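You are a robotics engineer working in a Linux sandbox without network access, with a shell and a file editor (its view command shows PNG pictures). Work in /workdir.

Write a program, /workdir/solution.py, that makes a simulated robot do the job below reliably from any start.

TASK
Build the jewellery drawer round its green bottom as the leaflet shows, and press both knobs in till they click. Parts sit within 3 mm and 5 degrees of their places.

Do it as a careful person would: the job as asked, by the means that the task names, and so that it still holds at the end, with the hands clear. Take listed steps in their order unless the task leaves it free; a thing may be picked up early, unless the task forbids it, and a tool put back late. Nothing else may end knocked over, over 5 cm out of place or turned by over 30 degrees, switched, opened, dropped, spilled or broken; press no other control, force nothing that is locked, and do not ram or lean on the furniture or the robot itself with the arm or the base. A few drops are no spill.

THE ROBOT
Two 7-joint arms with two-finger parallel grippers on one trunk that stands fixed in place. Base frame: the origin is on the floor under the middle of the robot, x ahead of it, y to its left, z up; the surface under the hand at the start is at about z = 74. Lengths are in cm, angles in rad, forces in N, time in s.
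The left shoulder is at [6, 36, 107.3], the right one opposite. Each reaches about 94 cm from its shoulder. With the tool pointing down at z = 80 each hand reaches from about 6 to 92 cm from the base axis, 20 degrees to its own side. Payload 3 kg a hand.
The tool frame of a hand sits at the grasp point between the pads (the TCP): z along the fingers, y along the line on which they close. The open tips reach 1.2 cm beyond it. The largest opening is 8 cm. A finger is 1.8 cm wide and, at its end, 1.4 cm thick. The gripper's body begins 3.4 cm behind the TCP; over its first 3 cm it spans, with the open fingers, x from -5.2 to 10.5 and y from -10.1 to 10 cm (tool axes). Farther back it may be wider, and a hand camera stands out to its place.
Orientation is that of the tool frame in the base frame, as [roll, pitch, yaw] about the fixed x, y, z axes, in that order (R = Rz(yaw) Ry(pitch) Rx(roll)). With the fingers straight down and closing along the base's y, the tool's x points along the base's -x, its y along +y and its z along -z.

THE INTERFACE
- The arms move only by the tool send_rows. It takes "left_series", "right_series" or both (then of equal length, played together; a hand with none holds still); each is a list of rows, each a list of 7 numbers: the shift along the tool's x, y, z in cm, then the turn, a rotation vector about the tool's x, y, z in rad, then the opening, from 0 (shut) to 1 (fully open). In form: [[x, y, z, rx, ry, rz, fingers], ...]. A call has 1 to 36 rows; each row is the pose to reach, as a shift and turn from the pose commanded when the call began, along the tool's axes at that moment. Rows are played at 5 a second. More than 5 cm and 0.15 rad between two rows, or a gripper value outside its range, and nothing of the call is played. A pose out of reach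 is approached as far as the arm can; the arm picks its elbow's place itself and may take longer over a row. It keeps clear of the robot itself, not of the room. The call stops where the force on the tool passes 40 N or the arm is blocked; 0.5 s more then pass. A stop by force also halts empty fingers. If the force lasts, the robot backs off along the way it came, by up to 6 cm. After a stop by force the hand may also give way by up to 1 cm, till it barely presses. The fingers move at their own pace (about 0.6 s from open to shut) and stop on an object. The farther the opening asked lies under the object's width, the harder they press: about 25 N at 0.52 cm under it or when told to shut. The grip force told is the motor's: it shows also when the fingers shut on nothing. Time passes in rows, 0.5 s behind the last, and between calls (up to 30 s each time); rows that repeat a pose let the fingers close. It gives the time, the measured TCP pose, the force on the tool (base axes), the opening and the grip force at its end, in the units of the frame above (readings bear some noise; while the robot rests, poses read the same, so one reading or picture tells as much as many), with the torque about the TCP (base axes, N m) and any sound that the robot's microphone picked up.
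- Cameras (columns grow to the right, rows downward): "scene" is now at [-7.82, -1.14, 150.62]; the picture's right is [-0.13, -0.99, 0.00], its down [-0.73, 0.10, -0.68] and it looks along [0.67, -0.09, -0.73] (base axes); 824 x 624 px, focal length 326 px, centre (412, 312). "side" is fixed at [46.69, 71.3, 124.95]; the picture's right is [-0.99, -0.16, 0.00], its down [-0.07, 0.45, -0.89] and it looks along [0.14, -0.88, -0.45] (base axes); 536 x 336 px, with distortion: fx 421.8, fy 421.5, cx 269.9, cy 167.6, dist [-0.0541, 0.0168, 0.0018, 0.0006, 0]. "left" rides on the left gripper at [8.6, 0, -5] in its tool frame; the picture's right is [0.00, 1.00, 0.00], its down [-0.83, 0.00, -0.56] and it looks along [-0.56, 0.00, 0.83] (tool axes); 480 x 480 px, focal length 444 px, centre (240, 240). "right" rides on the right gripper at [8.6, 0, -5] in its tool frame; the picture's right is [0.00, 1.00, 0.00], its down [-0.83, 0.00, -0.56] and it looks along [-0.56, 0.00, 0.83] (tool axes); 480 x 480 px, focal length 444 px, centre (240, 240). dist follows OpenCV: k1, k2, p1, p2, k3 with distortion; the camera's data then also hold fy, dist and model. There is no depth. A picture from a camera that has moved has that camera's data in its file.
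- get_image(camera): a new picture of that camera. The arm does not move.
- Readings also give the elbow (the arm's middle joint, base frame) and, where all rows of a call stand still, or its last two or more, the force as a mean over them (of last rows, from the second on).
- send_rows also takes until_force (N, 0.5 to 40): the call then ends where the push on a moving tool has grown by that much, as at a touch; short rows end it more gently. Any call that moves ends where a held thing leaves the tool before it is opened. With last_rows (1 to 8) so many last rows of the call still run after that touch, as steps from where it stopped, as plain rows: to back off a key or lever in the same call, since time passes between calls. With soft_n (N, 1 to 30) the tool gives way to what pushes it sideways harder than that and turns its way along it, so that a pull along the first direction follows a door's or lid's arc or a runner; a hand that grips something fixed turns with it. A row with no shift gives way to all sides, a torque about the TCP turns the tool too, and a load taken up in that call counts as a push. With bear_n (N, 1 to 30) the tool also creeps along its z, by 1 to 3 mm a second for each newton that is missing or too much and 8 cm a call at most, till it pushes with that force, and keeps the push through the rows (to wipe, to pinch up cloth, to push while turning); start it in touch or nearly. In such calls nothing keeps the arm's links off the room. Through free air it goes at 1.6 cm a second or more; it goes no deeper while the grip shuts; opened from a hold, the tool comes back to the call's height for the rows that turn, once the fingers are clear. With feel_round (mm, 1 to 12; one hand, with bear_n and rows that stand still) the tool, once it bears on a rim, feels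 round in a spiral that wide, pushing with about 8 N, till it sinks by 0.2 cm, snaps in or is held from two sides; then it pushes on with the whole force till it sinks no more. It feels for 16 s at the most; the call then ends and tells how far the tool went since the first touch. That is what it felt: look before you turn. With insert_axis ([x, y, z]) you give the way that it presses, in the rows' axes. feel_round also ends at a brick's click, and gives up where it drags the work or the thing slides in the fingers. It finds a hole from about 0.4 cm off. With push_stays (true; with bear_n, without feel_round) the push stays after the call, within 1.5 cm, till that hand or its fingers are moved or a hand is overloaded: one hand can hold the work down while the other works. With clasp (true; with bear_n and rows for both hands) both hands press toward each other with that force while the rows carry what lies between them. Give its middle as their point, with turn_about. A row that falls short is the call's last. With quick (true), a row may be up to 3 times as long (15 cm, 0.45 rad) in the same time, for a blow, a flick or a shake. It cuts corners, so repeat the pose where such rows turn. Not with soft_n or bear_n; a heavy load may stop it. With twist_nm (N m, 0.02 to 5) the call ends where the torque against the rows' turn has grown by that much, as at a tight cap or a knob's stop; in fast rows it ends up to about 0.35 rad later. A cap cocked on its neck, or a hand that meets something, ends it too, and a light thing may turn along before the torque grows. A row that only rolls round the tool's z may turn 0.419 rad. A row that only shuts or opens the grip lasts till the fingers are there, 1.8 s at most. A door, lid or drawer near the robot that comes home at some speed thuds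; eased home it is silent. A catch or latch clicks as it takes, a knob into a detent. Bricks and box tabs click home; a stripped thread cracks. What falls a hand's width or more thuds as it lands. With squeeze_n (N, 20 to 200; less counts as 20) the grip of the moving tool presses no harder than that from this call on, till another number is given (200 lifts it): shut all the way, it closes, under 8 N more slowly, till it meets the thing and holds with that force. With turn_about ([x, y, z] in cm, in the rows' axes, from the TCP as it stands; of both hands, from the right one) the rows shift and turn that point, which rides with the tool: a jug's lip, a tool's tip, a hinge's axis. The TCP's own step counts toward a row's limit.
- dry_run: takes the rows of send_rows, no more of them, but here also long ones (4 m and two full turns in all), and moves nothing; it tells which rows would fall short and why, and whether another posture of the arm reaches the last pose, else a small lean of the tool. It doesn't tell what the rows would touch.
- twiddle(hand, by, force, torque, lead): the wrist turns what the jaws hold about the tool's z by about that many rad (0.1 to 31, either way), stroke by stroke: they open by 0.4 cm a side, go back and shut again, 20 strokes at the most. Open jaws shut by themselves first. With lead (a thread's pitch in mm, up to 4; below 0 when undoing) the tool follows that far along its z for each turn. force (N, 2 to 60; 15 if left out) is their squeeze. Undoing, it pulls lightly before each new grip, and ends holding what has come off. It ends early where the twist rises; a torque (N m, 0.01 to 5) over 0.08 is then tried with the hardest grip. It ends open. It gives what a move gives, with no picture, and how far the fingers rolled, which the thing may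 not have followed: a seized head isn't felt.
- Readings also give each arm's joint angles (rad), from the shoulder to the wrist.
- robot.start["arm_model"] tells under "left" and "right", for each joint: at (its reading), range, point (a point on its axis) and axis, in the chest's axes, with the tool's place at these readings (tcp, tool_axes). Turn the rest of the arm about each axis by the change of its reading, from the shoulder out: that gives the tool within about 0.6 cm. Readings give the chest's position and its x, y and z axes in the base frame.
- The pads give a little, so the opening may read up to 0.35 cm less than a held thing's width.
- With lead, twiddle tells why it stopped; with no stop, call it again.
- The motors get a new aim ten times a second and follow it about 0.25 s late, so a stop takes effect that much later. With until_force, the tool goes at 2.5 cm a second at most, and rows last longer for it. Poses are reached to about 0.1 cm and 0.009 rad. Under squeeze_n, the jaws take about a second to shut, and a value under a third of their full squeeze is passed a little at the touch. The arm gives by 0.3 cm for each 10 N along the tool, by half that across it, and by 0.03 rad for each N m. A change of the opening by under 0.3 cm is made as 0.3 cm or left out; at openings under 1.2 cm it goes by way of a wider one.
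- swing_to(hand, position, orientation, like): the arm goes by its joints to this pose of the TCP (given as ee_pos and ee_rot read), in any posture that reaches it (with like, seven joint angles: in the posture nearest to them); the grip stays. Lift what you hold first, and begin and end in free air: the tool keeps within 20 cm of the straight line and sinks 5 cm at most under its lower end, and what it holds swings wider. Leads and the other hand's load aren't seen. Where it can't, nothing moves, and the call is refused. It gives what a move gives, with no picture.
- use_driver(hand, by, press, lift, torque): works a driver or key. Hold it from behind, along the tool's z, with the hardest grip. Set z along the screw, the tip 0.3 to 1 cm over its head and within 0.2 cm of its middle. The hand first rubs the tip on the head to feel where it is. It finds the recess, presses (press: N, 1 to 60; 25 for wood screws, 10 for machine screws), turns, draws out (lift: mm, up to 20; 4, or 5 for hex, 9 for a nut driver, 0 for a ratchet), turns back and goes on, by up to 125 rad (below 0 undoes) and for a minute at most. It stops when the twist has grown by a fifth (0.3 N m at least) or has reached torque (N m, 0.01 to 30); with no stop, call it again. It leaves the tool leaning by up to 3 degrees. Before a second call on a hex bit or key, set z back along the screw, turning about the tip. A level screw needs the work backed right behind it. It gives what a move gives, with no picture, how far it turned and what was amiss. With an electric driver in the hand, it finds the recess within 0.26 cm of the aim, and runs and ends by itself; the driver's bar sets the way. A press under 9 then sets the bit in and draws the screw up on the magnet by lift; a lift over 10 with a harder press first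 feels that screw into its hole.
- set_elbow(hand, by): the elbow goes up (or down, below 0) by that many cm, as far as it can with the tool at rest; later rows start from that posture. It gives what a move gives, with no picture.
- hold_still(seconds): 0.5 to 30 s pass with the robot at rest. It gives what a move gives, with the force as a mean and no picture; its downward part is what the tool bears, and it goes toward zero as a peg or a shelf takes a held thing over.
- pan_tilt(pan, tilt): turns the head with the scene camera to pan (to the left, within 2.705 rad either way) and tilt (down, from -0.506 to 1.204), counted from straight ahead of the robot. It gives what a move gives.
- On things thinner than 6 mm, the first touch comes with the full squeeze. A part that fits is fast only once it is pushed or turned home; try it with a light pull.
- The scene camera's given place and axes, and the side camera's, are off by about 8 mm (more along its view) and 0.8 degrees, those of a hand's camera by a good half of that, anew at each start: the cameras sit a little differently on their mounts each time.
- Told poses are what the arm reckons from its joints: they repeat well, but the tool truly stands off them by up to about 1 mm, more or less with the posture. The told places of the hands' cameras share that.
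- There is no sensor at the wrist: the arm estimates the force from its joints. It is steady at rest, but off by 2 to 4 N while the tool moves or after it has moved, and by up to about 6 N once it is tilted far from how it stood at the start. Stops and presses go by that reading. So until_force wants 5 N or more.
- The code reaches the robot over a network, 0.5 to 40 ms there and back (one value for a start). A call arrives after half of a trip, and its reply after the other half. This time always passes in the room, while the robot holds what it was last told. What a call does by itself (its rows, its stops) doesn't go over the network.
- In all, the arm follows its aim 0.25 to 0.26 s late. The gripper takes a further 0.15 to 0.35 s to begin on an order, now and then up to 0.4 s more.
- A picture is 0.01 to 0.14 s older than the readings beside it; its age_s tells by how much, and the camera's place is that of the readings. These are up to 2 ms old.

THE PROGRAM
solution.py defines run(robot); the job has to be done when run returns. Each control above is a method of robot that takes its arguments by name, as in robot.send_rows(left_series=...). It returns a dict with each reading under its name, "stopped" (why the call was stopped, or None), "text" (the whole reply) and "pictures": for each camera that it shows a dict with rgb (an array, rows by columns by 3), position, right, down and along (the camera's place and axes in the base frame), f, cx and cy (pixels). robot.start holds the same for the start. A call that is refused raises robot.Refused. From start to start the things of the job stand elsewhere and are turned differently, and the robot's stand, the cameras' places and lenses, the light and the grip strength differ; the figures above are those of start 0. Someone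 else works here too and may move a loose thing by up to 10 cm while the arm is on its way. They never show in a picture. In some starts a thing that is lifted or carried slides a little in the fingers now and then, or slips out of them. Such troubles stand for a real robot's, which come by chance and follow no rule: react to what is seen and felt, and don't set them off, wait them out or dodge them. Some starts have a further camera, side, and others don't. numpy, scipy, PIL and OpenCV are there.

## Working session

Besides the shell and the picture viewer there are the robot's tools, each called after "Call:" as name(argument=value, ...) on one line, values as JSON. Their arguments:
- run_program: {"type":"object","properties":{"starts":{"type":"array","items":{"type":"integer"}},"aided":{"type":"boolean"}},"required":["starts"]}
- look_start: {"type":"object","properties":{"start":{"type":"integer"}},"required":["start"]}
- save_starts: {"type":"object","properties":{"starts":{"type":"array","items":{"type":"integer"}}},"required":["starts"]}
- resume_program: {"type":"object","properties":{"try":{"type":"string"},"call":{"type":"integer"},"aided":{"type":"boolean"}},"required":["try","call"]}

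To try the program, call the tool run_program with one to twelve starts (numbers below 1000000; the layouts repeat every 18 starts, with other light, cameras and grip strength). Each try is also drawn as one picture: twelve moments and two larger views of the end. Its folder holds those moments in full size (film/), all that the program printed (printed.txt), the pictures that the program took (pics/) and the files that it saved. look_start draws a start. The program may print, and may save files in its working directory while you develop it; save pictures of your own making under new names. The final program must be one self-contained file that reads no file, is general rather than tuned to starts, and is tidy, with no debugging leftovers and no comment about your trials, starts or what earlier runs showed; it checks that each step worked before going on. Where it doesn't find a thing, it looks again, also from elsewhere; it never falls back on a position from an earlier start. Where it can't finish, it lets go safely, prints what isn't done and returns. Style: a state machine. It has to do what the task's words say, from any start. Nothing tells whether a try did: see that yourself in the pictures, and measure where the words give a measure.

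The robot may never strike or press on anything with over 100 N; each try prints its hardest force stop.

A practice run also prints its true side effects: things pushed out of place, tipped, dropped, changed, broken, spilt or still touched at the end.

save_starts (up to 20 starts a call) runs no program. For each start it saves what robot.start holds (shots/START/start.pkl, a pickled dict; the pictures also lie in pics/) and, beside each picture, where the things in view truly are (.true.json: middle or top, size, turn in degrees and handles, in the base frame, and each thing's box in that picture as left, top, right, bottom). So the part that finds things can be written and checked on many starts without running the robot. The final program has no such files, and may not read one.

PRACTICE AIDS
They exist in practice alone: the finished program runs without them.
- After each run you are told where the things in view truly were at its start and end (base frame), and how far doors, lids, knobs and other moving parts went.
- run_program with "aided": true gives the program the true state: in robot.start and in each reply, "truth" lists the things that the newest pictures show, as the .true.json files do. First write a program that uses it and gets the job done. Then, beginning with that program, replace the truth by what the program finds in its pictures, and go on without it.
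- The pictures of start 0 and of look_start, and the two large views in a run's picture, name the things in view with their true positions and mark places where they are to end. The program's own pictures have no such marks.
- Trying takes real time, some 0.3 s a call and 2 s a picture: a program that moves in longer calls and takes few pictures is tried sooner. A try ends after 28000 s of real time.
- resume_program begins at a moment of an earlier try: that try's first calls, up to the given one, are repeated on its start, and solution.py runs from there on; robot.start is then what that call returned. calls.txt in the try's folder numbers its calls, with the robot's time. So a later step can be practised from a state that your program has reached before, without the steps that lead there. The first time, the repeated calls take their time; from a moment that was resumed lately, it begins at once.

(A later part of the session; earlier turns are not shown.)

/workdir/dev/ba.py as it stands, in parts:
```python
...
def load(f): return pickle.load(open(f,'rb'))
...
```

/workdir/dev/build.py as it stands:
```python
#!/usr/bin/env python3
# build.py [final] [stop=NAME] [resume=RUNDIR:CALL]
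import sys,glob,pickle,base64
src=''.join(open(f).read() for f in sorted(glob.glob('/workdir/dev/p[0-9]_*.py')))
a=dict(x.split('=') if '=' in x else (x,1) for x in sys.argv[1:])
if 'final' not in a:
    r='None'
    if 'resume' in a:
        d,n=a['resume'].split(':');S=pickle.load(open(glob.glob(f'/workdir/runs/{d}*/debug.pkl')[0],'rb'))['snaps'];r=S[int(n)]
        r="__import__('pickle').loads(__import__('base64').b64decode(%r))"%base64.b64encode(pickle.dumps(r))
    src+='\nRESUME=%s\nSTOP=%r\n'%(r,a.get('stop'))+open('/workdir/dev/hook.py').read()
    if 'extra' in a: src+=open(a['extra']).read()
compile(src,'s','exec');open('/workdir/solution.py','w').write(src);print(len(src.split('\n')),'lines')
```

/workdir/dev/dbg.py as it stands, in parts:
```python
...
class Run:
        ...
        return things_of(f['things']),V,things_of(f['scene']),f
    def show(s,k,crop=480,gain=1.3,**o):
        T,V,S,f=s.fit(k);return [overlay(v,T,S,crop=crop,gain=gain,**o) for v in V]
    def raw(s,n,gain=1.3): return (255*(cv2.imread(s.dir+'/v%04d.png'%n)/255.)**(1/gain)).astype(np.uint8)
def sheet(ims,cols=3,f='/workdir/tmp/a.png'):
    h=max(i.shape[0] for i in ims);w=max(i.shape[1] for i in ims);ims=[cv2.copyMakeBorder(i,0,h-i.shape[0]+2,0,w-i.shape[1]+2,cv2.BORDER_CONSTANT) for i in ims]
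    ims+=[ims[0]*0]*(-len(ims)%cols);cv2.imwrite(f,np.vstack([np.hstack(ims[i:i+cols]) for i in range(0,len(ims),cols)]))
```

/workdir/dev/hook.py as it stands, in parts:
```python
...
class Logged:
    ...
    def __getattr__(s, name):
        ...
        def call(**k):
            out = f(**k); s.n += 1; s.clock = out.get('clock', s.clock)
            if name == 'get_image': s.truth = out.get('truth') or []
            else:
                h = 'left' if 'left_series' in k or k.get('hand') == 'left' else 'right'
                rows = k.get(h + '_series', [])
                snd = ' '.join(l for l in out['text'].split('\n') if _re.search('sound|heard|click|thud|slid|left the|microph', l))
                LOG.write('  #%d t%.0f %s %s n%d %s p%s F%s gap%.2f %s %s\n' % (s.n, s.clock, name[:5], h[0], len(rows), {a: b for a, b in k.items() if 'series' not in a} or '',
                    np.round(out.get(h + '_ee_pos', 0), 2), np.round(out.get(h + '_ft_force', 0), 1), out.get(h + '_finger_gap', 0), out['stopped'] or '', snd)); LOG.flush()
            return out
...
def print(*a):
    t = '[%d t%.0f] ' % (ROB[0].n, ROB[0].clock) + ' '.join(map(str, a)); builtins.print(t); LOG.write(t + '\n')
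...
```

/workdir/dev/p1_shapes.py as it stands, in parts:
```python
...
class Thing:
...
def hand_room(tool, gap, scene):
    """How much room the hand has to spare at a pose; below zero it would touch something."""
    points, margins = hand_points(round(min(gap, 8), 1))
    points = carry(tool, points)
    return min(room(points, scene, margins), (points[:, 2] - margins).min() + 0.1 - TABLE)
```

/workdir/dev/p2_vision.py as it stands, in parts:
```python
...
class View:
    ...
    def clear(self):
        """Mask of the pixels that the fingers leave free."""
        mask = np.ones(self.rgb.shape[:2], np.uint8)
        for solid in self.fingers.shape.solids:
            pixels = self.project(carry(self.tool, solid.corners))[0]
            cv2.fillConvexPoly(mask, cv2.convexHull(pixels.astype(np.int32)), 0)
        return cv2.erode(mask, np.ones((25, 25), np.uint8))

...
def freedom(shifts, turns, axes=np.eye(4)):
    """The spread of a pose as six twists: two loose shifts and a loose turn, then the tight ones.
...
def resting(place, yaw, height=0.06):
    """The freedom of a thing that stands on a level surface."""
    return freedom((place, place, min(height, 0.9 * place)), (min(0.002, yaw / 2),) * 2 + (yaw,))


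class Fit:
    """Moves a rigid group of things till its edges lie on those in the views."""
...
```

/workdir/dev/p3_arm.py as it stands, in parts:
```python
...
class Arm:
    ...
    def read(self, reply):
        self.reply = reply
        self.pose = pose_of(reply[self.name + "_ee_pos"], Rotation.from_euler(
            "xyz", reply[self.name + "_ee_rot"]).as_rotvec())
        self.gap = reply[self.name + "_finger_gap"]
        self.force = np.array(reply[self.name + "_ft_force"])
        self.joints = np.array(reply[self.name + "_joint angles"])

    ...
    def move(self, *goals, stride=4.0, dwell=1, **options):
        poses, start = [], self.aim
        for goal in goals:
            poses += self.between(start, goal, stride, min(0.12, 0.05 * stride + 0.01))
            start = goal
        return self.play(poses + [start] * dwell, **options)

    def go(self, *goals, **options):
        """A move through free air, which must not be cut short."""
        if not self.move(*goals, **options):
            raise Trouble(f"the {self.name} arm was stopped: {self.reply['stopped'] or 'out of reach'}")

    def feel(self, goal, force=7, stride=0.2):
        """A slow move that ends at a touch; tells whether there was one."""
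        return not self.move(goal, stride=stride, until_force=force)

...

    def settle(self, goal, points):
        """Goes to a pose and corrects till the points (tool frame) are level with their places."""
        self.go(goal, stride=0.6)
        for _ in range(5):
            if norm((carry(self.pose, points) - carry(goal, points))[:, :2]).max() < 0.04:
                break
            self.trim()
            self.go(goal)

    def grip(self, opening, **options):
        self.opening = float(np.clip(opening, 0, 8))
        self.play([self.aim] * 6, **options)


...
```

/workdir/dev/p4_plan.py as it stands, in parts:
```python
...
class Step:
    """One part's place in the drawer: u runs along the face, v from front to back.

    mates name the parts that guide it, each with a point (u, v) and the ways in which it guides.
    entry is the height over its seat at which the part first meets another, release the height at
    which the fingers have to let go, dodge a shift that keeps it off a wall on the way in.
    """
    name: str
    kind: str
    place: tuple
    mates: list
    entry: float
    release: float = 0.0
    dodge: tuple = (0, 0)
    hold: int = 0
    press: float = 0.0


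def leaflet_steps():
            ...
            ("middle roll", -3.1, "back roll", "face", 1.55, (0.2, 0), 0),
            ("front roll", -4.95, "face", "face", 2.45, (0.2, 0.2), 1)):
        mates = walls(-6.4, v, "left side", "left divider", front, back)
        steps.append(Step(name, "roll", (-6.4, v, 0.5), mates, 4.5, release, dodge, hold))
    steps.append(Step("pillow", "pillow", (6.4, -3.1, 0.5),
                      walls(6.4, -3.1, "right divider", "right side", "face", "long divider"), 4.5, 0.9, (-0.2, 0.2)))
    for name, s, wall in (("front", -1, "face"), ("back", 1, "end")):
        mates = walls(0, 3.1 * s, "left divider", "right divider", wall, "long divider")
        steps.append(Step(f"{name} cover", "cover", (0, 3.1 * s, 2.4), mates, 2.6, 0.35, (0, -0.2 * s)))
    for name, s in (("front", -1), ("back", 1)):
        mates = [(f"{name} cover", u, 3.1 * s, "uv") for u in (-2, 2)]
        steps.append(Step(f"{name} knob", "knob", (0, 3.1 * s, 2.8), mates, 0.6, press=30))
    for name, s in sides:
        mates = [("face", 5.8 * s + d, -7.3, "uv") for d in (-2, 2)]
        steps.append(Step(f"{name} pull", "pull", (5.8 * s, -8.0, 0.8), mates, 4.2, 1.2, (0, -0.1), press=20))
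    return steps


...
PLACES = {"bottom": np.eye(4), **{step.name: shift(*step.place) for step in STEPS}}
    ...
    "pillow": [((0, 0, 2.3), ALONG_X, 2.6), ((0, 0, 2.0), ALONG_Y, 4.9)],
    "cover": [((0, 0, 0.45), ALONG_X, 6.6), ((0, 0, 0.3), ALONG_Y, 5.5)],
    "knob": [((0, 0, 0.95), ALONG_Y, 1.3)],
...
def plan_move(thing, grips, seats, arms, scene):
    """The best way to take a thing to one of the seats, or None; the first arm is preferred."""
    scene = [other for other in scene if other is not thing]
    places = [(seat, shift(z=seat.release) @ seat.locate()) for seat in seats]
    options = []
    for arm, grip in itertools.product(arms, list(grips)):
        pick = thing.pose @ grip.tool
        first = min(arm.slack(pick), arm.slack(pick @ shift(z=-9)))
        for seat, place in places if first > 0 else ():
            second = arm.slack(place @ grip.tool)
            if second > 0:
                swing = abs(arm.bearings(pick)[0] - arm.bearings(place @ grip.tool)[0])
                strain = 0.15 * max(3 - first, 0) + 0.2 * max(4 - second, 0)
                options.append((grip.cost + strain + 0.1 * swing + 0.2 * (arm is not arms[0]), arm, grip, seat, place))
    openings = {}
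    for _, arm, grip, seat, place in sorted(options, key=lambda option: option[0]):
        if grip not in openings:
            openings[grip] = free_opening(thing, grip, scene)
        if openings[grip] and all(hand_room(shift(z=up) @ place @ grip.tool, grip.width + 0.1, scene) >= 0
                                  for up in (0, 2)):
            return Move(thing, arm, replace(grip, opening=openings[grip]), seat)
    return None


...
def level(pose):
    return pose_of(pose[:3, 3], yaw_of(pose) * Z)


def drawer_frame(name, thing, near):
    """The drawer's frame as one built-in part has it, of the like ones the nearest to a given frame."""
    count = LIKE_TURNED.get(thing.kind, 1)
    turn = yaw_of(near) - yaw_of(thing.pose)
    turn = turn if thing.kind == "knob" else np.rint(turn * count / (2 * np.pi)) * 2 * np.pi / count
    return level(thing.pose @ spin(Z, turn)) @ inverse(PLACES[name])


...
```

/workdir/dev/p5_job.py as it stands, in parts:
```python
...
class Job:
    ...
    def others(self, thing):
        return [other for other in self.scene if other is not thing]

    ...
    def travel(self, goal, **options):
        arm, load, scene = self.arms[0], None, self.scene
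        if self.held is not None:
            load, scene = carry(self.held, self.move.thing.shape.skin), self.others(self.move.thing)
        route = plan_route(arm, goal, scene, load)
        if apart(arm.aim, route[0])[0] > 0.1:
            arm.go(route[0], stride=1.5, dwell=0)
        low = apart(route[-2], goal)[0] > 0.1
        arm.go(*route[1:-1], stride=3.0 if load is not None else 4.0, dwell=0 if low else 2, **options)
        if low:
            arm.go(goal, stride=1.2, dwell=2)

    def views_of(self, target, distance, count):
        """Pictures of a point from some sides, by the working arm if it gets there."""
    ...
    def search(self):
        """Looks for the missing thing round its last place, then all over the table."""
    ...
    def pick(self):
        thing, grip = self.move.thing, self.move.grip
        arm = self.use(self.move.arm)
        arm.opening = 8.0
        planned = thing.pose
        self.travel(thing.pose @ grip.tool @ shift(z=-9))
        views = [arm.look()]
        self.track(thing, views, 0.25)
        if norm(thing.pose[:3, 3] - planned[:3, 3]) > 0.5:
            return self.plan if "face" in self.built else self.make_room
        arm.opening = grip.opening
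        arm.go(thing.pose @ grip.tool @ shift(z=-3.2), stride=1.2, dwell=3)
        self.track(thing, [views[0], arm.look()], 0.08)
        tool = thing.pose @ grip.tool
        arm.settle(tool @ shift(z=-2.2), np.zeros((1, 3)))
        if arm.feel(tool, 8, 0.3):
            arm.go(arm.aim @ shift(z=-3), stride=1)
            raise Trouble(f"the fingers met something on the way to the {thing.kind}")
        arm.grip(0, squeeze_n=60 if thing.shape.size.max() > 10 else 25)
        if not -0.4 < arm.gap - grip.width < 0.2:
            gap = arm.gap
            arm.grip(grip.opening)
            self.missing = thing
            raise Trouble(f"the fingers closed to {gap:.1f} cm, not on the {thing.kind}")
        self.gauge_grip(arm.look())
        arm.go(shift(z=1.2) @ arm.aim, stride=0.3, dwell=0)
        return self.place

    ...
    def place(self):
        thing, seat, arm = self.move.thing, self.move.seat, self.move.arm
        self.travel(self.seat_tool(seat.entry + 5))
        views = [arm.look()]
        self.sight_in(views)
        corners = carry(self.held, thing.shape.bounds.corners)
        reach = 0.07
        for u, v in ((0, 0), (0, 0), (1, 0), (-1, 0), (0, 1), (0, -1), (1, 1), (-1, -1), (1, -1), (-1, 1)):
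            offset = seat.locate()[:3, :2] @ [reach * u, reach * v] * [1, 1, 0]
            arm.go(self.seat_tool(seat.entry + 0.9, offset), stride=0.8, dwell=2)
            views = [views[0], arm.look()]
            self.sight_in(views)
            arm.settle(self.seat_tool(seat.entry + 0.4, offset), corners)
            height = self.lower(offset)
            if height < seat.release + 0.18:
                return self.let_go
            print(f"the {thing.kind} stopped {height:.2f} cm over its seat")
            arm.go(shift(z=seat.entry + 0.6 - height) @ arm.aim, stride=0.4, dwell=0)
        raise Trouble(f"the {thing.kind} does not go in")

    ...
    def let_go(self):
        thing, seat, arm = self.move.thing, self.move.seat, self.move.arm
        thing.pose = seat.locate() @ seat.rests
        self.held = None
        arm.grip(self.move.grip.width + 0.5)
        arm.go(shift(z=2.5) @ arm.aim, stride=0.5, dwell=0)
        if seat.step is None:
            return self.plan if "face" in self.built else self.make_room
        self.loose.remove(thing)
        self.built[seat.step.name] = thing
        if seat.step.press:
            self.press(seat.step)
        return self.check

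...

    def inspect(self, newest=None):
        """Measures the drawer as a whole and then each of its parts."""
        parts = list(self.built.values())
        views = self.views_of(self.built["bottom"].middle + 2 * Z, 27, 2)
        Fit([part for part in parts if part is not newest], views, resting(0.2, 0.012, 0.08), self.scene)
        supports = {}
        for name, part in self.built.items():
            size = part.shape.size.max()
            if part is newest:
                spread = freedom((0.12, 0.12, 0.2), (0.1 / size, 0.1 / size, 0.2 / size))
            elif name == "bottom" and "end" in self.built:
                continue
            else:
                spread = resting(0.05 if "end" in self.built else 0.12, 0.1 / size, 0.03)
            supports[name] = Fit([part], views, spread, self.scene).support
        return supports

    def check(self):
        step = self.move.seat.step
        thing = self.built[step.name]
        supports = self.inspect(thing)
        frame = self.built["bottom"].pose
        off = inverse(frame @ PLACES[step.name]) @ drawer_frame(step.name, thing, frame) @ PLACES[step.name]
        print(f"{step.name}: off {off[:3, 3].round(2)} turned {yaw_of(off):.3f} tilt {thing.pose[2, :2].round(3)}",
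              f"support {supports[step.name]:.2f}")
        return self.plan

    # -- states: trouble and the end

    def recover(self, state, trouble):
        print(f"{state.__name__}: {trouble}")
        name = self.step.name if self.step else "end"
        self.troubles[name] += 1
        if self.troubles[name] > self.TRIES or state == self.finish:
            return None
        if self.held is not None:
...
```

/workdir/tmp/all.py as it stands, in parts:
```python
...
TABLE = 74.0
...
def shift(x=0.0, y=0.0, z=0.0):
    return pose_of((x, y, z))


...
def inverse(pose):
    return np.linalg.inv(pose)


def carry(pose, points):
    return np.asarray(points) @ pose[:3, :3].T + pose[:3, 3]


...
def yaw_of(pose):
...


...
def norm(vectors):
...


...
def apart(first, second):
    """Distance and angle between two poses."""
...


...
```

```bash
cd /workdir && python3 - <<'E'
s=open('dev/p2_vision.py').read()
s=s.replace("(min(0.002, yaw / 2),) * 2 + (yaw,))","(1e-5, 1e-5, yaw))")
open('dev/p2_vision.py','w').write(s)
s=open('dev/p4_plan.py').read()
s=s.replace('''    press: float = 0.0
''','''    press: float = 0.0
    proud: float = 0.0
''')
s=s.replace("mates, 0.6, press=30))","mates, 0.6, press=30, proud=0.5))")
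s=s.replace("mates, 2.6, 0.35, (0, -0.2 * s))","mates, 2.6, 0.38, (0, -0.2 * s))")
s=s.replace('"cover": [((0, 0, 0.45)','"cover": [((0, 0, 0.5)')
s=s.replace('''        if openings[grip] and all(hand_room(shift(z=up) @ place @ grip.tool, grip.width + 0.1, scene) >= 0
                                  for up in (0, 2)):''','''        if openings[grip] and all(hand_room(shift(z=up) @ place @ grip.tool, grip.width, scene) >= -0.12
                                  for up in (0, 2)):''')
open('dev/p4_plan.py','w').write(s)
s=open('dev/p3_arm.py').read()
s=s.replace('''    def settle(self, goal, points):''','''    def settle(self, goal, points, within=0.045):''').replace('''        for _ in range(5):
            if norm((carry(self.pose, points) - carry(goal, points))[:, :2]).max() < 0.04:''','''        for _ in range(4):
            if norm((carry(self.pose, points) - carry(goal, points))[:, :2]).max() < within:''')
open('dev/p3_arm.py','w').write(s)
s=open('dev/p5_job.py').read()
s=s.replace("arm.settle(tool @ shift(z=-2.2), np.zeros((1, 3)))","arm.settle(tool @ shift(z=-2.2), np.zeros((1, 3)), 0.09)")
s=s.replace("if arm.feel(tool, 8, 0.3):","if arm.feel(tool, 8, 0.3) and apart(arm.pose, tool)[0] > 0.25:")
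s=s.replace("if height < seat.release + 0.18:","print('height', height)\n            if height < seat.release + 0.18 + (seat.step.proud if seat.step else 0):")
s=s.replace("arm.go(shift(z=2.5) @ arm.aim, stride=0.5, dwell=0)\n        if seat.step is None","arm.go(shift(z=max(2.5, TABLE + 6.6 - arm.aim[2, 3])) @ arm.aim, stride=0.6, dwell=0)\n        if seat.step is None")
a=s.index("    def inspect(");b=s.index("    # -- states: trouble")
s=s[:a]+'''    def inspect(self, newest=None):
        """Measures the drawer as a whole and then each of its parts; gives the views."""
        parts = list(self.built.values())
        views = self.views_of(self.built["bottom"].middle + 2 * Z, 27, 2)
        Fit([part for part in parts if part is not newest], views, resting(0.2, 0.012, 0.08), self.scene)
        for part in parts:
            if part is newest or "end" not in self.built:
                Fit([part], views, resting(0.12, 0.15 / part.shape.size.max(), 1e-4), self.scene)
        return views

    def check(self):
        step = self.move.seat.step
        thing = self.built[step.name]
        views = self.inspect(thing)
        frame = self.built["bottom"].pose
        off = inverse(frame @ PLACES[step.name]) @ drawer_frame(step.name, thing, frame) @ PLACES[step.name]
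        size = thing.shape.size.max()
        seated = Fit([Thing(thing.kind, thing.pose)], views, resting(0.01, 0.001, 1e-4), self.others(thing))
        free = Fit([Thing(thing.kind, thing.pose)], views, freedom((0.12, 0.12, 0.2), (0.1 / size, 0.1 / size, 0.2 / size)), self.others(thing))
        print(f"{step.name}: off {off[:3, 3].round(2)} turned {yaw_of(off):.3f} support {seated.support:.2f} free {free.support:.2f} dz {(free.spread @ free.amounts)[2]:.2f}")
        return self.plan

'''+s[b:]
open('dev/p5_job.py','w').write(s)
E
cat > tmp/fixsnap.py <<'E'
exec(open('/workdir/dev/off.py').read())
f='/workdir/runs/011_start22/debug.pkl';d=pickle.load(open(f,'rb'));S=d['snaps'][433]
for n,(k,p,c) in S['built'].items():
    t=Thing(k,p);m=t.middle;p=level(p);p[:3,3]+=m-Thing(k,p).middle;p[2,3]=74+PLACES[n][2,3];S['built'][n]=(k,p,c)
S['plain']['troubles'].clear()
pickle.dump(d,open(f,'wb'))
E
python3 tmp/fixsnap.py; dev/build.py resume=011:433; tail -2 runs/011_start22/calls.txt
```

```text
1728 lines
432 600.8 s send_rows
433 600.8 s get_image
```

Call:
resume_program(try="runs/011_start22", call=433, aided=true)

```text
start 22: the program ran to its end; ended at 618 s after 11 calls; force stops 0; side effects: none; picture: runs/012_start22/film.png
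truly, at the start (base frame, cm): lined drawer bottom middle [63.1, 5.0, 74.2], turned 91.0 degrees; drawer face middle [46.1, 13.1, 76.5], turned -91.0 degrees; drawer end middle [41.2, 3.0, 76.8], turned -90.0 degrees; drawer side middle [63.3, 24.5, 76.8], turned -90.0 degrees; short divider middle [63.3, 33.0, 75.6], turned -90.0 degrees; drawer side middle [63.3, 20.0, 76.8], turned -90.0 degrees; short divider middle [63.3, 28.8, 75.6], turned -90.0 degrees; long divider middle [50.8, 27.5, 75.6], turned -90.0 degrees; ring roll middle [55.7, -13.9, 75.4], turned 16.0 degrees; ring roll middle [47.9, -7.1, 75.4], turned 25.0 degrees; ring roll middle [76.0, -25.0, 75.4], turned 27.0 degrees; watch pillow middle [64.8, -32.6, 75.8], turned -132.0 degrees; small cover middle [46.3, -17.1, 74.5], turned -76.0 degrees; drawer pull middle [53.3, 30.4, 76.1], turned 4.0 degrees; small cover middle [66.6, -18.4, 74.5], turned 138.0 degrees; drawer pull middle [52.2, -1.9, 76.1], turned 90.0 degrees
truly, at the end (base frame, cm): lined drawer bottom middle [61.1, 4.9, 74.2], turned 92.0 degrees; drawer face middle [54.4, 4.7, 76.5], turned -89.0 degrees; drawer end middle [67.5, 5.0, 76.5], turned -89.0 degrees; drawer side middle [61.6, 14.7, 76.5], turned -88.0 degrees; short divider middle [61.3, 1.7, 75.7], turned -89.0 degrees; drawer side middle [62.1, -5.0, 76.5], turned -89.0 degrees; short divider middle [61.1, 8.1, 75.7], turned -89.0 degrees; long divider middle [61.2, 4.9, 75.7], turned -88.0 degrees; ring roll middle [57.8, 11.2, 75.9], turned 91.0 degrees; ring roll middle [59.7, 11.3, 75.9], turned 91.0 degrees; ring roll middle [56.0, 11.2, 75.9], turned 92.0 degrees; watch pillow middle [58.3, -1.5, 76.3], turned -89.0 degrees; small cover middle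 [46.3, -17.1, 74.5], turned -76.0 degrees; drawer pull middle [53.3, 30.4, 76.1], turned 4.0 degrees; small cover middle [65.4, -14.8, 74.5], turned 131.0 degrees; drawer pull middle [48.1, -2.0, 76.1], turned 89.0 degrees
[444 t618] place: the right arm was stopped: stopped in row 4 (right hand): the held thing left the tool; the commanded pose is now the measured one
[444 t618] calls 444 cpu 1
```

```bash
cd /workdir; cat runs/012_start22/log.txt | cut -c1-260; tail -3 runs/012_start22/calls.txt; cat > tmp/v.py <<'E'
exec(open('/workdir/dev/dbg.py').read())
R=Run('012');sheet([R.show(0,crop=False,k=1)[0],R.show(1,crop=False,k=1)[1],R.show(2,crop=False,k=1)[0]])
E
python3 tmp/v.py
```

```text
== plan #433 
== pick #433 ('cover', 'right', 'front cover', 'lean 0.00', 8.0)
  #434 t606 send_ r n22  p[ 66.51 -18.52  84.73] F[ 0.5 -0.4  0.4] gap8.00  
  fit0 ['cover'] views [435] sup 0.86 n 205 shift [ 0.    0.05 -0.11] turn [-0.  0. -0.]
  #436 t608 send_ r n8  p[ 66.52 -18.48  78.81] F[-0.8  0.2 -0.1] gap8.00  
  fit1 ['cover'] views [435, 437] sup 0.86 n 416 shift [ 0.01  0.01 -0.03] turn [-0.  0.  0.]
  #438 t609 send_ r n3  p[ 66.49 -18.47  77.86] F[-0.2  0.9  0.6] gap8.00  
  #439 t612 send_ r n9 {'until_force': 8} p[ 66.57 -18.5   75.63] F[-0.7  0.   0.3] gap8.00  
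  #440 t614 send_ r n6 {'squeeze_n': 25} p[ 66.57 -18.5   75.63] F[-0.8  0.   0.3] gap6.49  
  fit2 ['cover'] views [441] sup 0.87 n 175 shift [ 0.03  0.01 -0.01] turn [-0.    -0.     0.001]
  fit3 ['cover'] views [441] sup 0.87 n 175 shift [ 0.  0. -0.] turn [-0.001 -0.     0.001]
  fit4 ['cover'] views [441] sup 0.87 n 176 shift [ 0.  0. -0.] turn [-0.001  0.     0.001]
  #442 t615 send_ r n4  p[ 66.52 -18.49  76.85] F[-0.3 -0.7 -1.1] gap6.49  
== place #442 
  #443 t616 send_ r n4  p[ 66.5  -18.48  82.56] F[ 0.2  0.4 -0.4] gap6.49  
  #444 t618 send_ r n11  p[ 63.66 -10.51  83.62] F[ 0.4 -0.3  0.2] gap0.00 stopped in row 4 (right hand): the held thing left the tool; the commanded pose is now the measured one stopped in row 4 (right hand): the held thing left the tool; the commanded pose i
[444 t618] place: the right arm was stopped: stopped in row 4 (right hand): the held thing left the tool; the commanded pose is now the measured one
[444 t618] calls 444 cpu 1
442 615.1 s send_rows
443 616.4 s send_rows
444 617.6 s send_rowsTraceback (most recent call last):
  File "/workdir/tmp/v.py", line 2, in <module>
    R=Run('012');sheet([R.show(0,crop=False,k=1)[0],R.show(1,crop=False,k=1)[1],R.show(2,crop=False,k=1)[0]])
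                        ~~~~~~^^^^^^^^^^^^^^^^^^
TypeError: Run.show() got multiple values for argument 'k'
```

View /workdir/tmp/a.png

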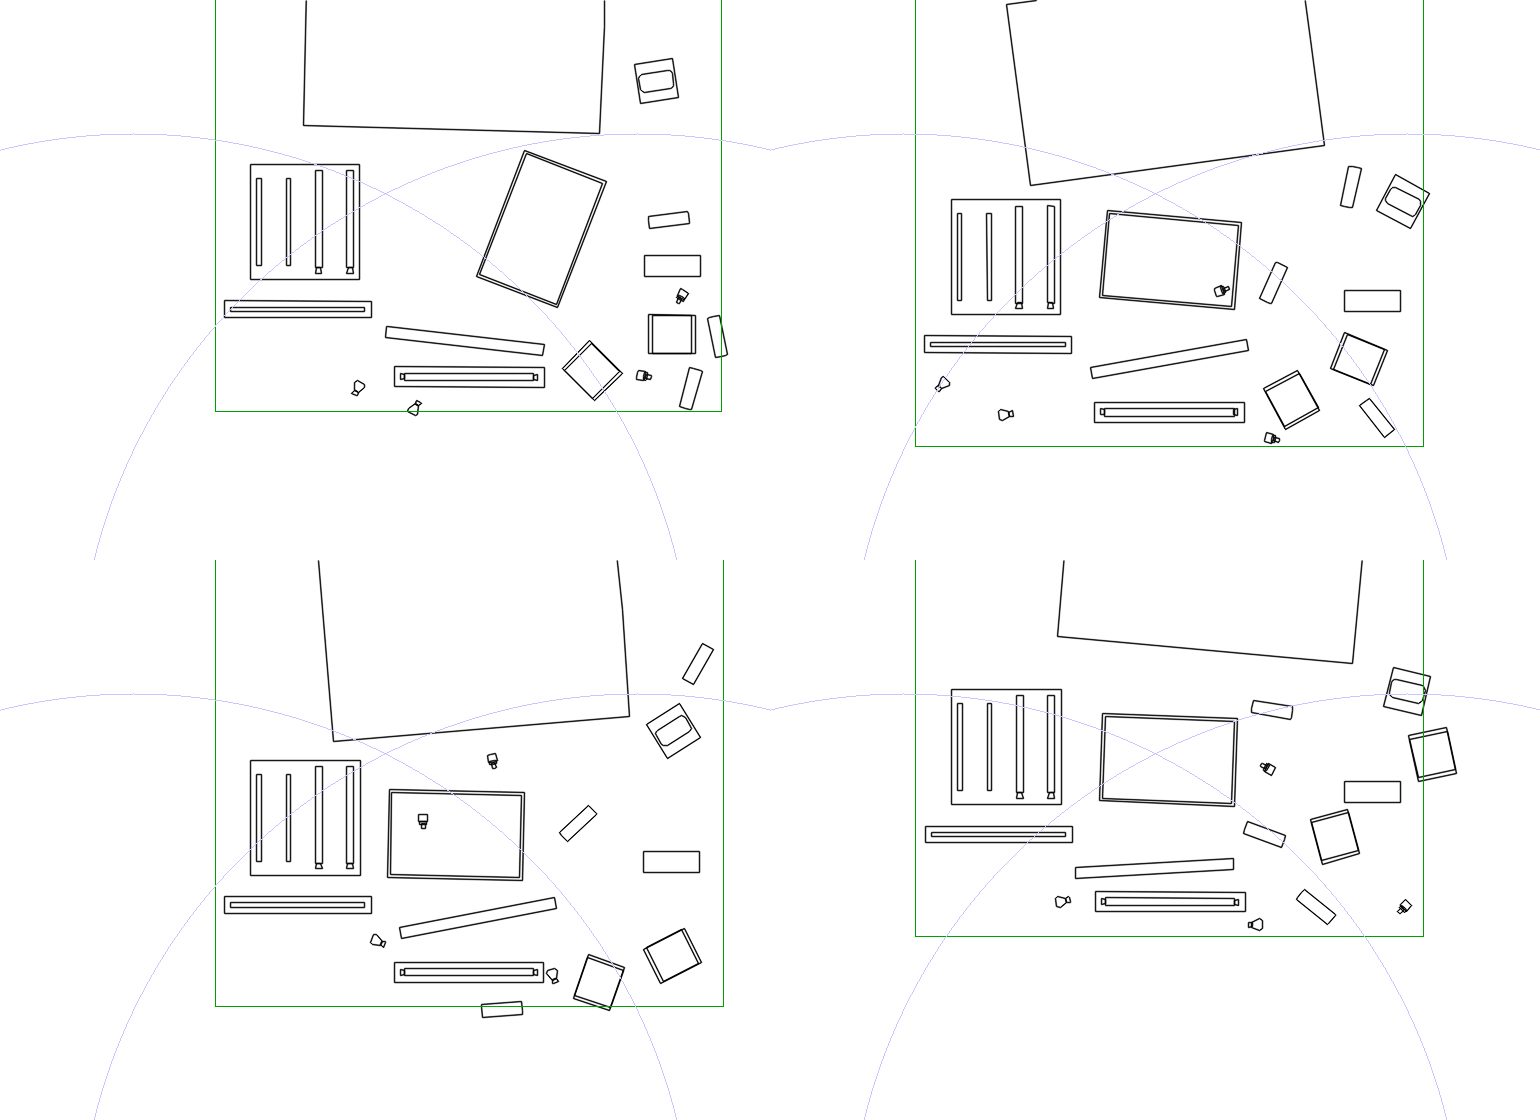

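```bash
cd /workdir && sed -i 's/def show(s,k,crop=480,gain=1.3,\*\*o):/def show(s,i,crop=480,gain=1.3,**o):/; s/T,V,S,f=s.fit(k);return/T,V,S,f=s.fit(i);return/' dev/dbg.py && python3 - <<'E'
s=open('dev/p5_job.py').read()
s=s.replace('''        if self.held is not None:
            return None
''','''        if self.held is not None:
            arm, thing = self.move.arm, self.move.thing
            if arm.gap > self.move.grip.width - 0.45:
                return None
            thing.pose = shift(z=TABLE - thing.pose[2, 3]) @ thing.pose
            thing.pose[:2, 3] = arm.pose[:2, 3]
            self.held, self.missing = None, thing
''')
open('dev/p5_job.py','w').write(s)
s=open('dev/hook.py').read()
s=s.replace("if _re.search('sound|heard|click|thud|slid|left the|microph', l))","if _re.search('sound|heard|click|thud|microph', l))").replace("out['stopped'] or '', snd","(out['stopped'] or '').replace('the force on the tool changed by as much as was asked', 'TOUCH').split('; the commanded')[0], snd")
open('dev/hook.py','w').write(s)
E
dev/build.py resume=011:433
```

```text
1733 lines
```

Call:
resume_program(try="runs/011_start22", call=433, aided=true)

```text
start 22: the program ran to its end; ended at 850 s after 198 calls; force stops 0; side effects: dr knob0 is still touched; picture: runs/013_start22/film.png
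truly, at the start (base frame, cm): lined drawer bottom middle [63.1, 5.0, 74.2], turned 91.0 degrees; drawer face middle [46.1, 13.1, 76.5], turned -91.0 degrees; drawer end middle [41.2, 3.0, 76.8], turned -90.0 degrees; drawer side middle [63.3, 24.5, 76.8], turned -90.0 degrees; short divider middle [63.3, 33.0, 75.6], turned -90.0 degrees; drawer side middle [63.3, 20.0, 76.8], turned -90.0 degrees; short divider middle [63.3, 28.8, 75.6], turned -90.0 degrees; long divider middle [50.8, 27.5, 75.6], turned -90.0 degrees; ring roll middle [55.7, -13.9, 75.4], turned 16.0 degrees; ring roll middle [47.9, -7.1, 75.4], turned 25.0 degrees; ring roll middle [76.0, -25.0, 75.4], turned 27.0 degrees; watch pillow middle [64.8, -32.6, 75.8], turned -132.0 degrees; small cover middle [46.3, -17.1, 74.5], turned -76.0 degrees; drawer pull middle [53.3, 30.4, 76.1], turned 4.0 degrees; small cover middle [66.6, -18.4, 74.5], turned 138.0 degrees; drawer pull middle [52.2, -1.9, 76.1], turned 90.0 degrees
truly, at the end (base frame, cm): lined drawer bottom middle [61.0, 4.9, 74.2], turned 92.0 degrees; drawer face middle [54.1, 4.8, 76.5], turned -88.0 degrees; drawer end middle [67.3, 5.2, 76.5], turned -88.0 degrees; drawer side middle [61.4, 14.8, 76.5], turned -88.0 degrees; short divider middle [61.1, 1.8, 75.8], turned -88.0 degrees; drawer side middle [61.9, -4.9, 76.5], turned -89.0 degrees; short divider middle [60.9, 8.2, 75.8], turned -89.0 degrees; long divider middle [61.0, 5.0, 75.7], turned -88.0 degrees; ring roll middle [57.7, 11.3, 75.9], turned 91.0 degrees; ring roll middle [59.6, 11.4, 75.9], turned 91.0 degrees; watch pillow middle [58.1, -1.6, 76.3], turned -89.0 degrees; small cover middle [64.0, 5.1, 76.9], turned -89.0 degrees; drawer pull middle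 [53.3, 30.4, 76.1], turned 4.0 degrees; small cover middle [57.7, 5.0, 76.9], turned 92.0 degrees; drawer pull middle [48.1, -2.0, 76.1], turned 89.0 degrees; ebony knob middle [57.1, -28.9, 76.9], turned -70.0 degrees
[454 t631] height 0.2969882445564309
[461 t640] front cover: off [ 0.01 -0.01  0.03] turned -0.002 support 0.87 free 0.87 dz 0.03
[465 t645] pick: the cover is not where it was
[472 t653] found the cover again
[490 t678] height 0.3317472270892523
[497 t687] back cover: off [-0.03 -0.01  0.  ] turned -0.007 support 0.75 free 0.76 dz 0.00
[518 t718] height 0.19335379946681996
[533 t739] the knob has slid 0.33 cm in the fingers
[535 t741] the knob has slid 0.13 cm in the fingers
[541 t748] height 0.4266038801110881
[549 t764] press front knob -0.4561030505315671 [ 3.7 -1.2 19.2] False
[555 t771] front knob: off [ 0.25 -0.17 -0.03] turned 0.000 support 0.19 free 0.23 dz -0.10
[571 t792] the knob has slid 0.13 cm in the fingers
[573 t794] the knob has slid 0.19 cm in the fingers
[577 t799] height 0.5634140006397388
[577 t799] the knob stopped 0.56 cm over its seat
[585 t806] height 0.566877675665836
[585 t806] the knob stopped 0.57 cm over its seat
[588 t808] the knob has slid 0.12 cm in the fingers
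[591 t812] height 0.6067359304912259
[591 t812] the knob stopped 0.61 cm over its seat
[596 t817] height 0.6030910012540147
[596 t817] the knob stopped 0.60 cm over its seat
[601 t822] height 0.5997499117837748
[601 t822] the knob stopped 0.60 cm over its seat
[609 t829] height 0.6101229027899109
[609 t829] the knob stopped 0.61 cm over its seat
[614 t834] height 0.6028035596611261
[614 t834] the knob stopped 0.60 cm over its seat
[620 t840] height 0.6481413527599926
[620 t840] the knob stopped 0.65 cm over its seat
[625 t844] height 0.5737884540416474
[625 t844] the knob stopped 0.57 cm over its seat
[630 t849] height 0.5937151066061688
[630 t849] the knob stopped 0.59 cm over its seat
[631 t850] place: the knob does not go in
[631 t850] calls 631 cpu 6
```

```bash
cd /workdir && sed -n '/== plan #497/,/== plan #555/p' runs/013_start22/log.txt | cut -c1-150; cat > tmp/v.py <<'E'
exec(open('/workdir/dev/dbg.py').read())
R=Run('013')
K=[i for i,f in enumerate(R.F) if len(f['things'])==1 and f['things'][0][0] in('knob','stand')]
last={}
for i in K: last[R.F[i]['views'][-1],R.F[i]['things'][0][0]]=i
I=[i for (n,k),i in last.items() if n<575 and k=='knob'];print([(i,R.F[i]['views'][-1]) for i in I])
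sheet([R.show(i,crop=300,pad=45,gain=1.6)[-1] for i in I],5)
E
python3 tmp/v.py
```

```text
== plan #497 
== pick #497 ('knob', 'right', None, 'lean 0.75', 2.7)
  #498 t693 send_ r n26  p[ 51.86 -17.25  83.67] F[ 1.7  1.7 -0.1] gap8.00  
  #499 t694 send_ r n4  p[ 51.89 -17.3   81.94] F[1.4 0.8 0.3] gap8.00  
  fit32 ['knob'] views [500] sup 0.52 n 107 shift [0.01 0.08 0.07] turn [-0.   -0.    0.01]
  #501 t696 send_ r n8  p[ 55.79 -17.77  77.75] F[-0.4  0.5  1.3] gap2.76  
  fit33 ['knob'] views [500, 502] sup 0.58 n 211 shift [-0.18  0.02 -0.08] turn [ 0.    -0.    -0.009]
  #503 t698 send_ r n3  p[ 56.33 -17.75  76.93] F[ 1.1 -0.5  0.7] gap2.76  
  #504 t698 send_ r n2  p[ 56.34 -17.85  76.94] F[ 0.5 -0.4 -0.2] gap2.76  
  #505 t701 send_ r n9 {'until_force': 8} p[ 57.7  -18.    75.46] F[-1.8 -1.1  3.7] gap2.76  
  #506 t703 send_ r n6 {'squeeze_n': 25} p[ 57.84 -17.99  75.45] F[ 1.2 -1.2  3.3] gap1.27  
  fit34 ['knob'] views [507] sup 0.65 n 119 shift [ 0.2  -0.02  0.02] turn [ 0.  0. -0.]
  fit35 ['knob'] views [507] sup 0.71 n 112 shift [-0.05  0.   -0.09] turn [0.012 0.087 0.   ]
  fit36 ['knob'] views [507] sup 0.72 n 112 shift [-0.07  0.   -0.16] turn [0.012 0.087 0.   ]
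  #508 t704 send_ r n4  p[ 57.79 -18.    76.54] F[ 1.8  0.7 -1. ] gap1.26  
== place #508 
  #509 t706 send_ r n5  p[ 57.78 -18.07  82.87] F[ 1.8 -1.2 -0.2] gap1.26  
  #510 t710 send_ r n13  p[ 57.39 -28.51  82.9 ] F[-1.8 -1.6 -1. ] gap1.26  
  #511 t711 send_ r n3  p[ 57.47 -28.56  82.37] F[-2.2  0.2  1.3] gap1.26  
  fit37 ['knob'] views [512] sup 0.74 n 110 shift [-0.08  0.    0.03] turn [-0.     0.104 -0.   ]
  fit38 ['knob'] views [512] sup 0.74 n 112 shift [-0.17 -0.    0.04] turn [-0.     0.101 -0.   ]
  fit39 ['stand'] views [512] sup 0.86 n 150 shift [-0.06  0.07 -0.11] turn [-0.     0.    -0.001]
  #513 t713 send_ r n8  p[ 57.4  -28.46  78.16] F[-1.6 -0.1  0.2] gap1.26  
  fit40 ['knob'] views [514] sup 0.74 n 110 shift [-0.06 -0.01  0.03] turn [-0.     0.104 -0.   ]
  fit41 ['knob'] views [514] sup 0.74 n 112 shift [-0.12 -0.02  0.03] turn [-0.     0.103 -0.   ]
  fit42 ['stand'] views [512, 514] sup 0.76 n 274 shift [ 0.04 -0.    0.02] turn [-0.     0.    -0.001]
  #515 t714 send_ r n2  p[ 57.46 -28.47  77.63] F[-1.4  0.9  0.9] gap1.26  
  #516 t715 send_ r n2  p[ 57.47 -28.48  77.64] F[-1.6  0.3  1. ] gap1.26  
  #517 t716 send_ r n2  p[ 57.53 -28.52  77.64] F[-1.2  0.3  0.8] gap1.26  
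  #518 t718 send_ r n6 {'until_force': 7} p[ 57.52 -28.55  76.86] F[-0.8 -0.9 -0.8] gap1.26  
[518 t718] height 0.19335379946681996
== let_go #518 
  #519 t720 send_ r n6  p[ 57.51 -28.55  76.85] F[-1.  -0.7 -0.6] gap1.76  
  #520 t722 send_ r n7  p[ 57.57 -28.51  80.51] F[-1.9 -0.6 -1.2] gap1.76  
== plan #520 
== pick #520 ('knob', 'right', 'front knob', 'lean 0.00', 2.7)
  #521 t723 send_ r n3  p[ 57.52 -28.52  83.71] F[-1.  0.  0.] gap8.00  
  #522 t726 send_ r n11  p[ 56.93 -28.47  85.63] F[-1.   1.8 -0.3] gap8.00  
  fit43 ['knob'] views [523] sup 0.80 n 97 shift [ 0.09 -0.02 -0.04] turn [0.    0.    0.034]
  #524 t728 send_ r n8  p[ 57.05 -28.59  79.75] F[-0.9  0.   0.9] gap2.70  
  fit44 ['knob'] views [523, 525] sup 0.78 n 174 shift [-0.    0.01 -0.04] turn [-0.     0.     0.013]
  #526 t729 send_ r n3  p[ 57.03 -28.51  78.77] F[-0.8  1.   2.1] gap2.70  
  #527 t731 send_ r n9 {'until_force': 8} p[ 57.06 -28.51  76.54] F[-0.9 -0.4  0.9] gap2.70  
  #528 t733 send_ r n6 {'squeeze_n': 25} p[ 57.05 -28.52  76.55] F[-1.1 -0.7  0.9] gap1.27  
  fit45 ['knob'] views [529] sup 0.71 n 87 shift [ 0.03 -0.01  0.02] turn [-0. -0. -0.]
  fit46 ['knob'] views [529] sup 0.79 n 77 shift [ 0.09 -0.06  0.05] turn [ 0.028  0.031 -0.   ]
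  fit47 ['knob'] views [529] sup 0.80 n 75 shift [ 0.14 -0.11  0.1 ] turn [ 0.023  0.026 -0.   ]
  #530 t735 send_ r n4  p[ 57.09 -28.55  77.71] F[ 0.  -0.3 -1. ] gap1.27  
== place #530 
  #531 t736 send_ r n4  p[ 57.03 -28.52  82.86] F[ 0.1 -0.8 -1. ] gap1.27  
  #532 t739 send_ r n14  p[57.86  4.74 84.37] F[-0.4  1.   0.7] gap1.27  
  fit48 ['knob'] views [533] sup 0.78 n 96 shift [-0.13  0.11 -0.07] turn [0.013 0.013 0.   ]
  fit49 ['knob'] views [533] sup 0.79 n 96 shift [-0.2   0.16 -0.12] turn [0.015 0.016 0.   ]
[533 t739] the knob has slid 0.33 cm in the fingers
  fit50 14 views [533] sup 0.61 n 1122 shift [0.02 0.04 0.  ] turn [-0.    -0.    -0.001]
  #534 t741 send_ r n7  p[58.13  4.5  80.38] F[-0.1  0.6  0.2] gap1.27  
  fit51 ['knob'] views [535] sup 0.84 n 96 shift [ 0.04 -0.04  0.06] turn [-0.019 -0.021  0.   ]
  fit52 ['knob'] views [535] sup 0.82 n 95 shift [ 0.07 -0.06  0.08] turn [ 0.045  0.048 -0.   ]
[535 t741] the knob has slid 0.13 cm in the fingers
  fit53 14 views [533, 535] sup 0.61 n 1842 shift [-0.    0.01  0.01] turn [-0. -0.  0.]
  #536 t743 send_ r n3  p[58.27  4.49 79.86] F[-0.8 -0.1  0. ] gap1.27  
  #537 t744 send_ r n2  p[58.27  4.5  79.88] F[-0.7  0.  -0.1] gap1.27  
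  #538 t744 send_ r n2  p[58.28  4.49 79.87] F[ 0.  -0.5 -0.7] gap1.27  
  #539 t745 send_ r n2  p[58.32  4.47 79.87] F[-2.  0. -1.] gap1.27  
  #540 t747 send_ r n5 {'until_force': 7} p[58.33  4.48 79.32] F[-1.7  0.2  4.1] gap1.27  
  #541 t748 send_ r n5 {'until_force': 7} p[58.37  4.56 79.34] F[-0.6 -0.7  0.6] gap1.27 stopped in row 4 (right hand): TOUCH 
[541 t748] height 0.4266038801110881
== let_go #541 
  #542 t750 send_ r n6  p[58.3   4.46 79.35] F[-0.2  0.4  0.4] gap1.77  
  #543 t752 send_ r n5  p[58.35  4.44 81.8 ] F[-2.  -0.6 -0.2] gap1.77  
  #544 t754 send_ r n6 {'squeeze_n': 20} p[58.34  4.43 81.79] F[-2.  -0.6 -0.2] gap0.00  
  #545 t755 send_ r n2  p[58.33  4.4  83.74] F[-1.8  0.  -0.2] gap0.00  
  #546 t756 send_ r n3  p[57.94  4.65 83.73] F[-0.8 -0.8  0. ] gap0.00  
  #547 t758 send_ r n5  p[57.93  4.65 80.86] F[-0.8  0.8  0.8] gap0.00  
  #548 t760 send_ r n9 {'until_force': 6} p[58.06  4.75 79.86] F[0.1 1.4 0.9] gap0.00 stopped in row 8 (right hand): TOUCH 
  #549 t764 send_ r n16 {'until_force': 24} p[58.27  4.69 79.44] F[ 3.7 -1.2 19.2] gap0.00  
[549 t764] press front knob -0.4561030505315671 [ 3.7 -1.2 19.2] False
  #550 t766 send_ r n7  p[57.91  4.69 81.88] F[0.  0.2 0.7] gap0.00  
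== check #550 
  #551 t767 send_ r n2  p[57.91  4.68 83.76] F[-0.6 -0.9  0.2] gap8.00  
  #552 t769 send_ r n7  p[58.23  6.59 94.46] F[ 1.3 -0.5  0.6] gap8.00  
  #554 t771 send_ r n6  p[65.54  2.63 94.  ] F[-0.3  1.   1. ] gap8.00  
  fit54 14 views [553, 555] sup 0.57 n 3722 shift [-0.2   0.08  0.03] turn [-0.     0.     0.004]
  fit55 ['knob'] views [553, 555] sup 0.19 n 156 shift [-0.35 -0.17  0.  ] turn [-0.     0.    -0.017]
  fit56 ['knob'] views [553, 555] sup 0.19 n 160 shift [-0. -0.  0.] turn [-0.  0.  0.]
  fit57 ['knob'] views [553, 555] sup 0.23 n 160 shift [-0.16  0.07 -0.1 ] turn [-0.05   0.072 -0.017]
[555 t771] front knob: off [ 0.25 -0.17 -0.03] turned 0.000 support 0.19 free 0.23 dz -0.10
== plan #555 
[(32, 500), (33, 502), (36, 507), (38, 512), (41, 514), (43, 523), (44, 525), (47, 529), (49, 533), (52, 535), (57, 555), (58, 558), (59, 560), (62, 566), (64, 571), (67, 573)]
```

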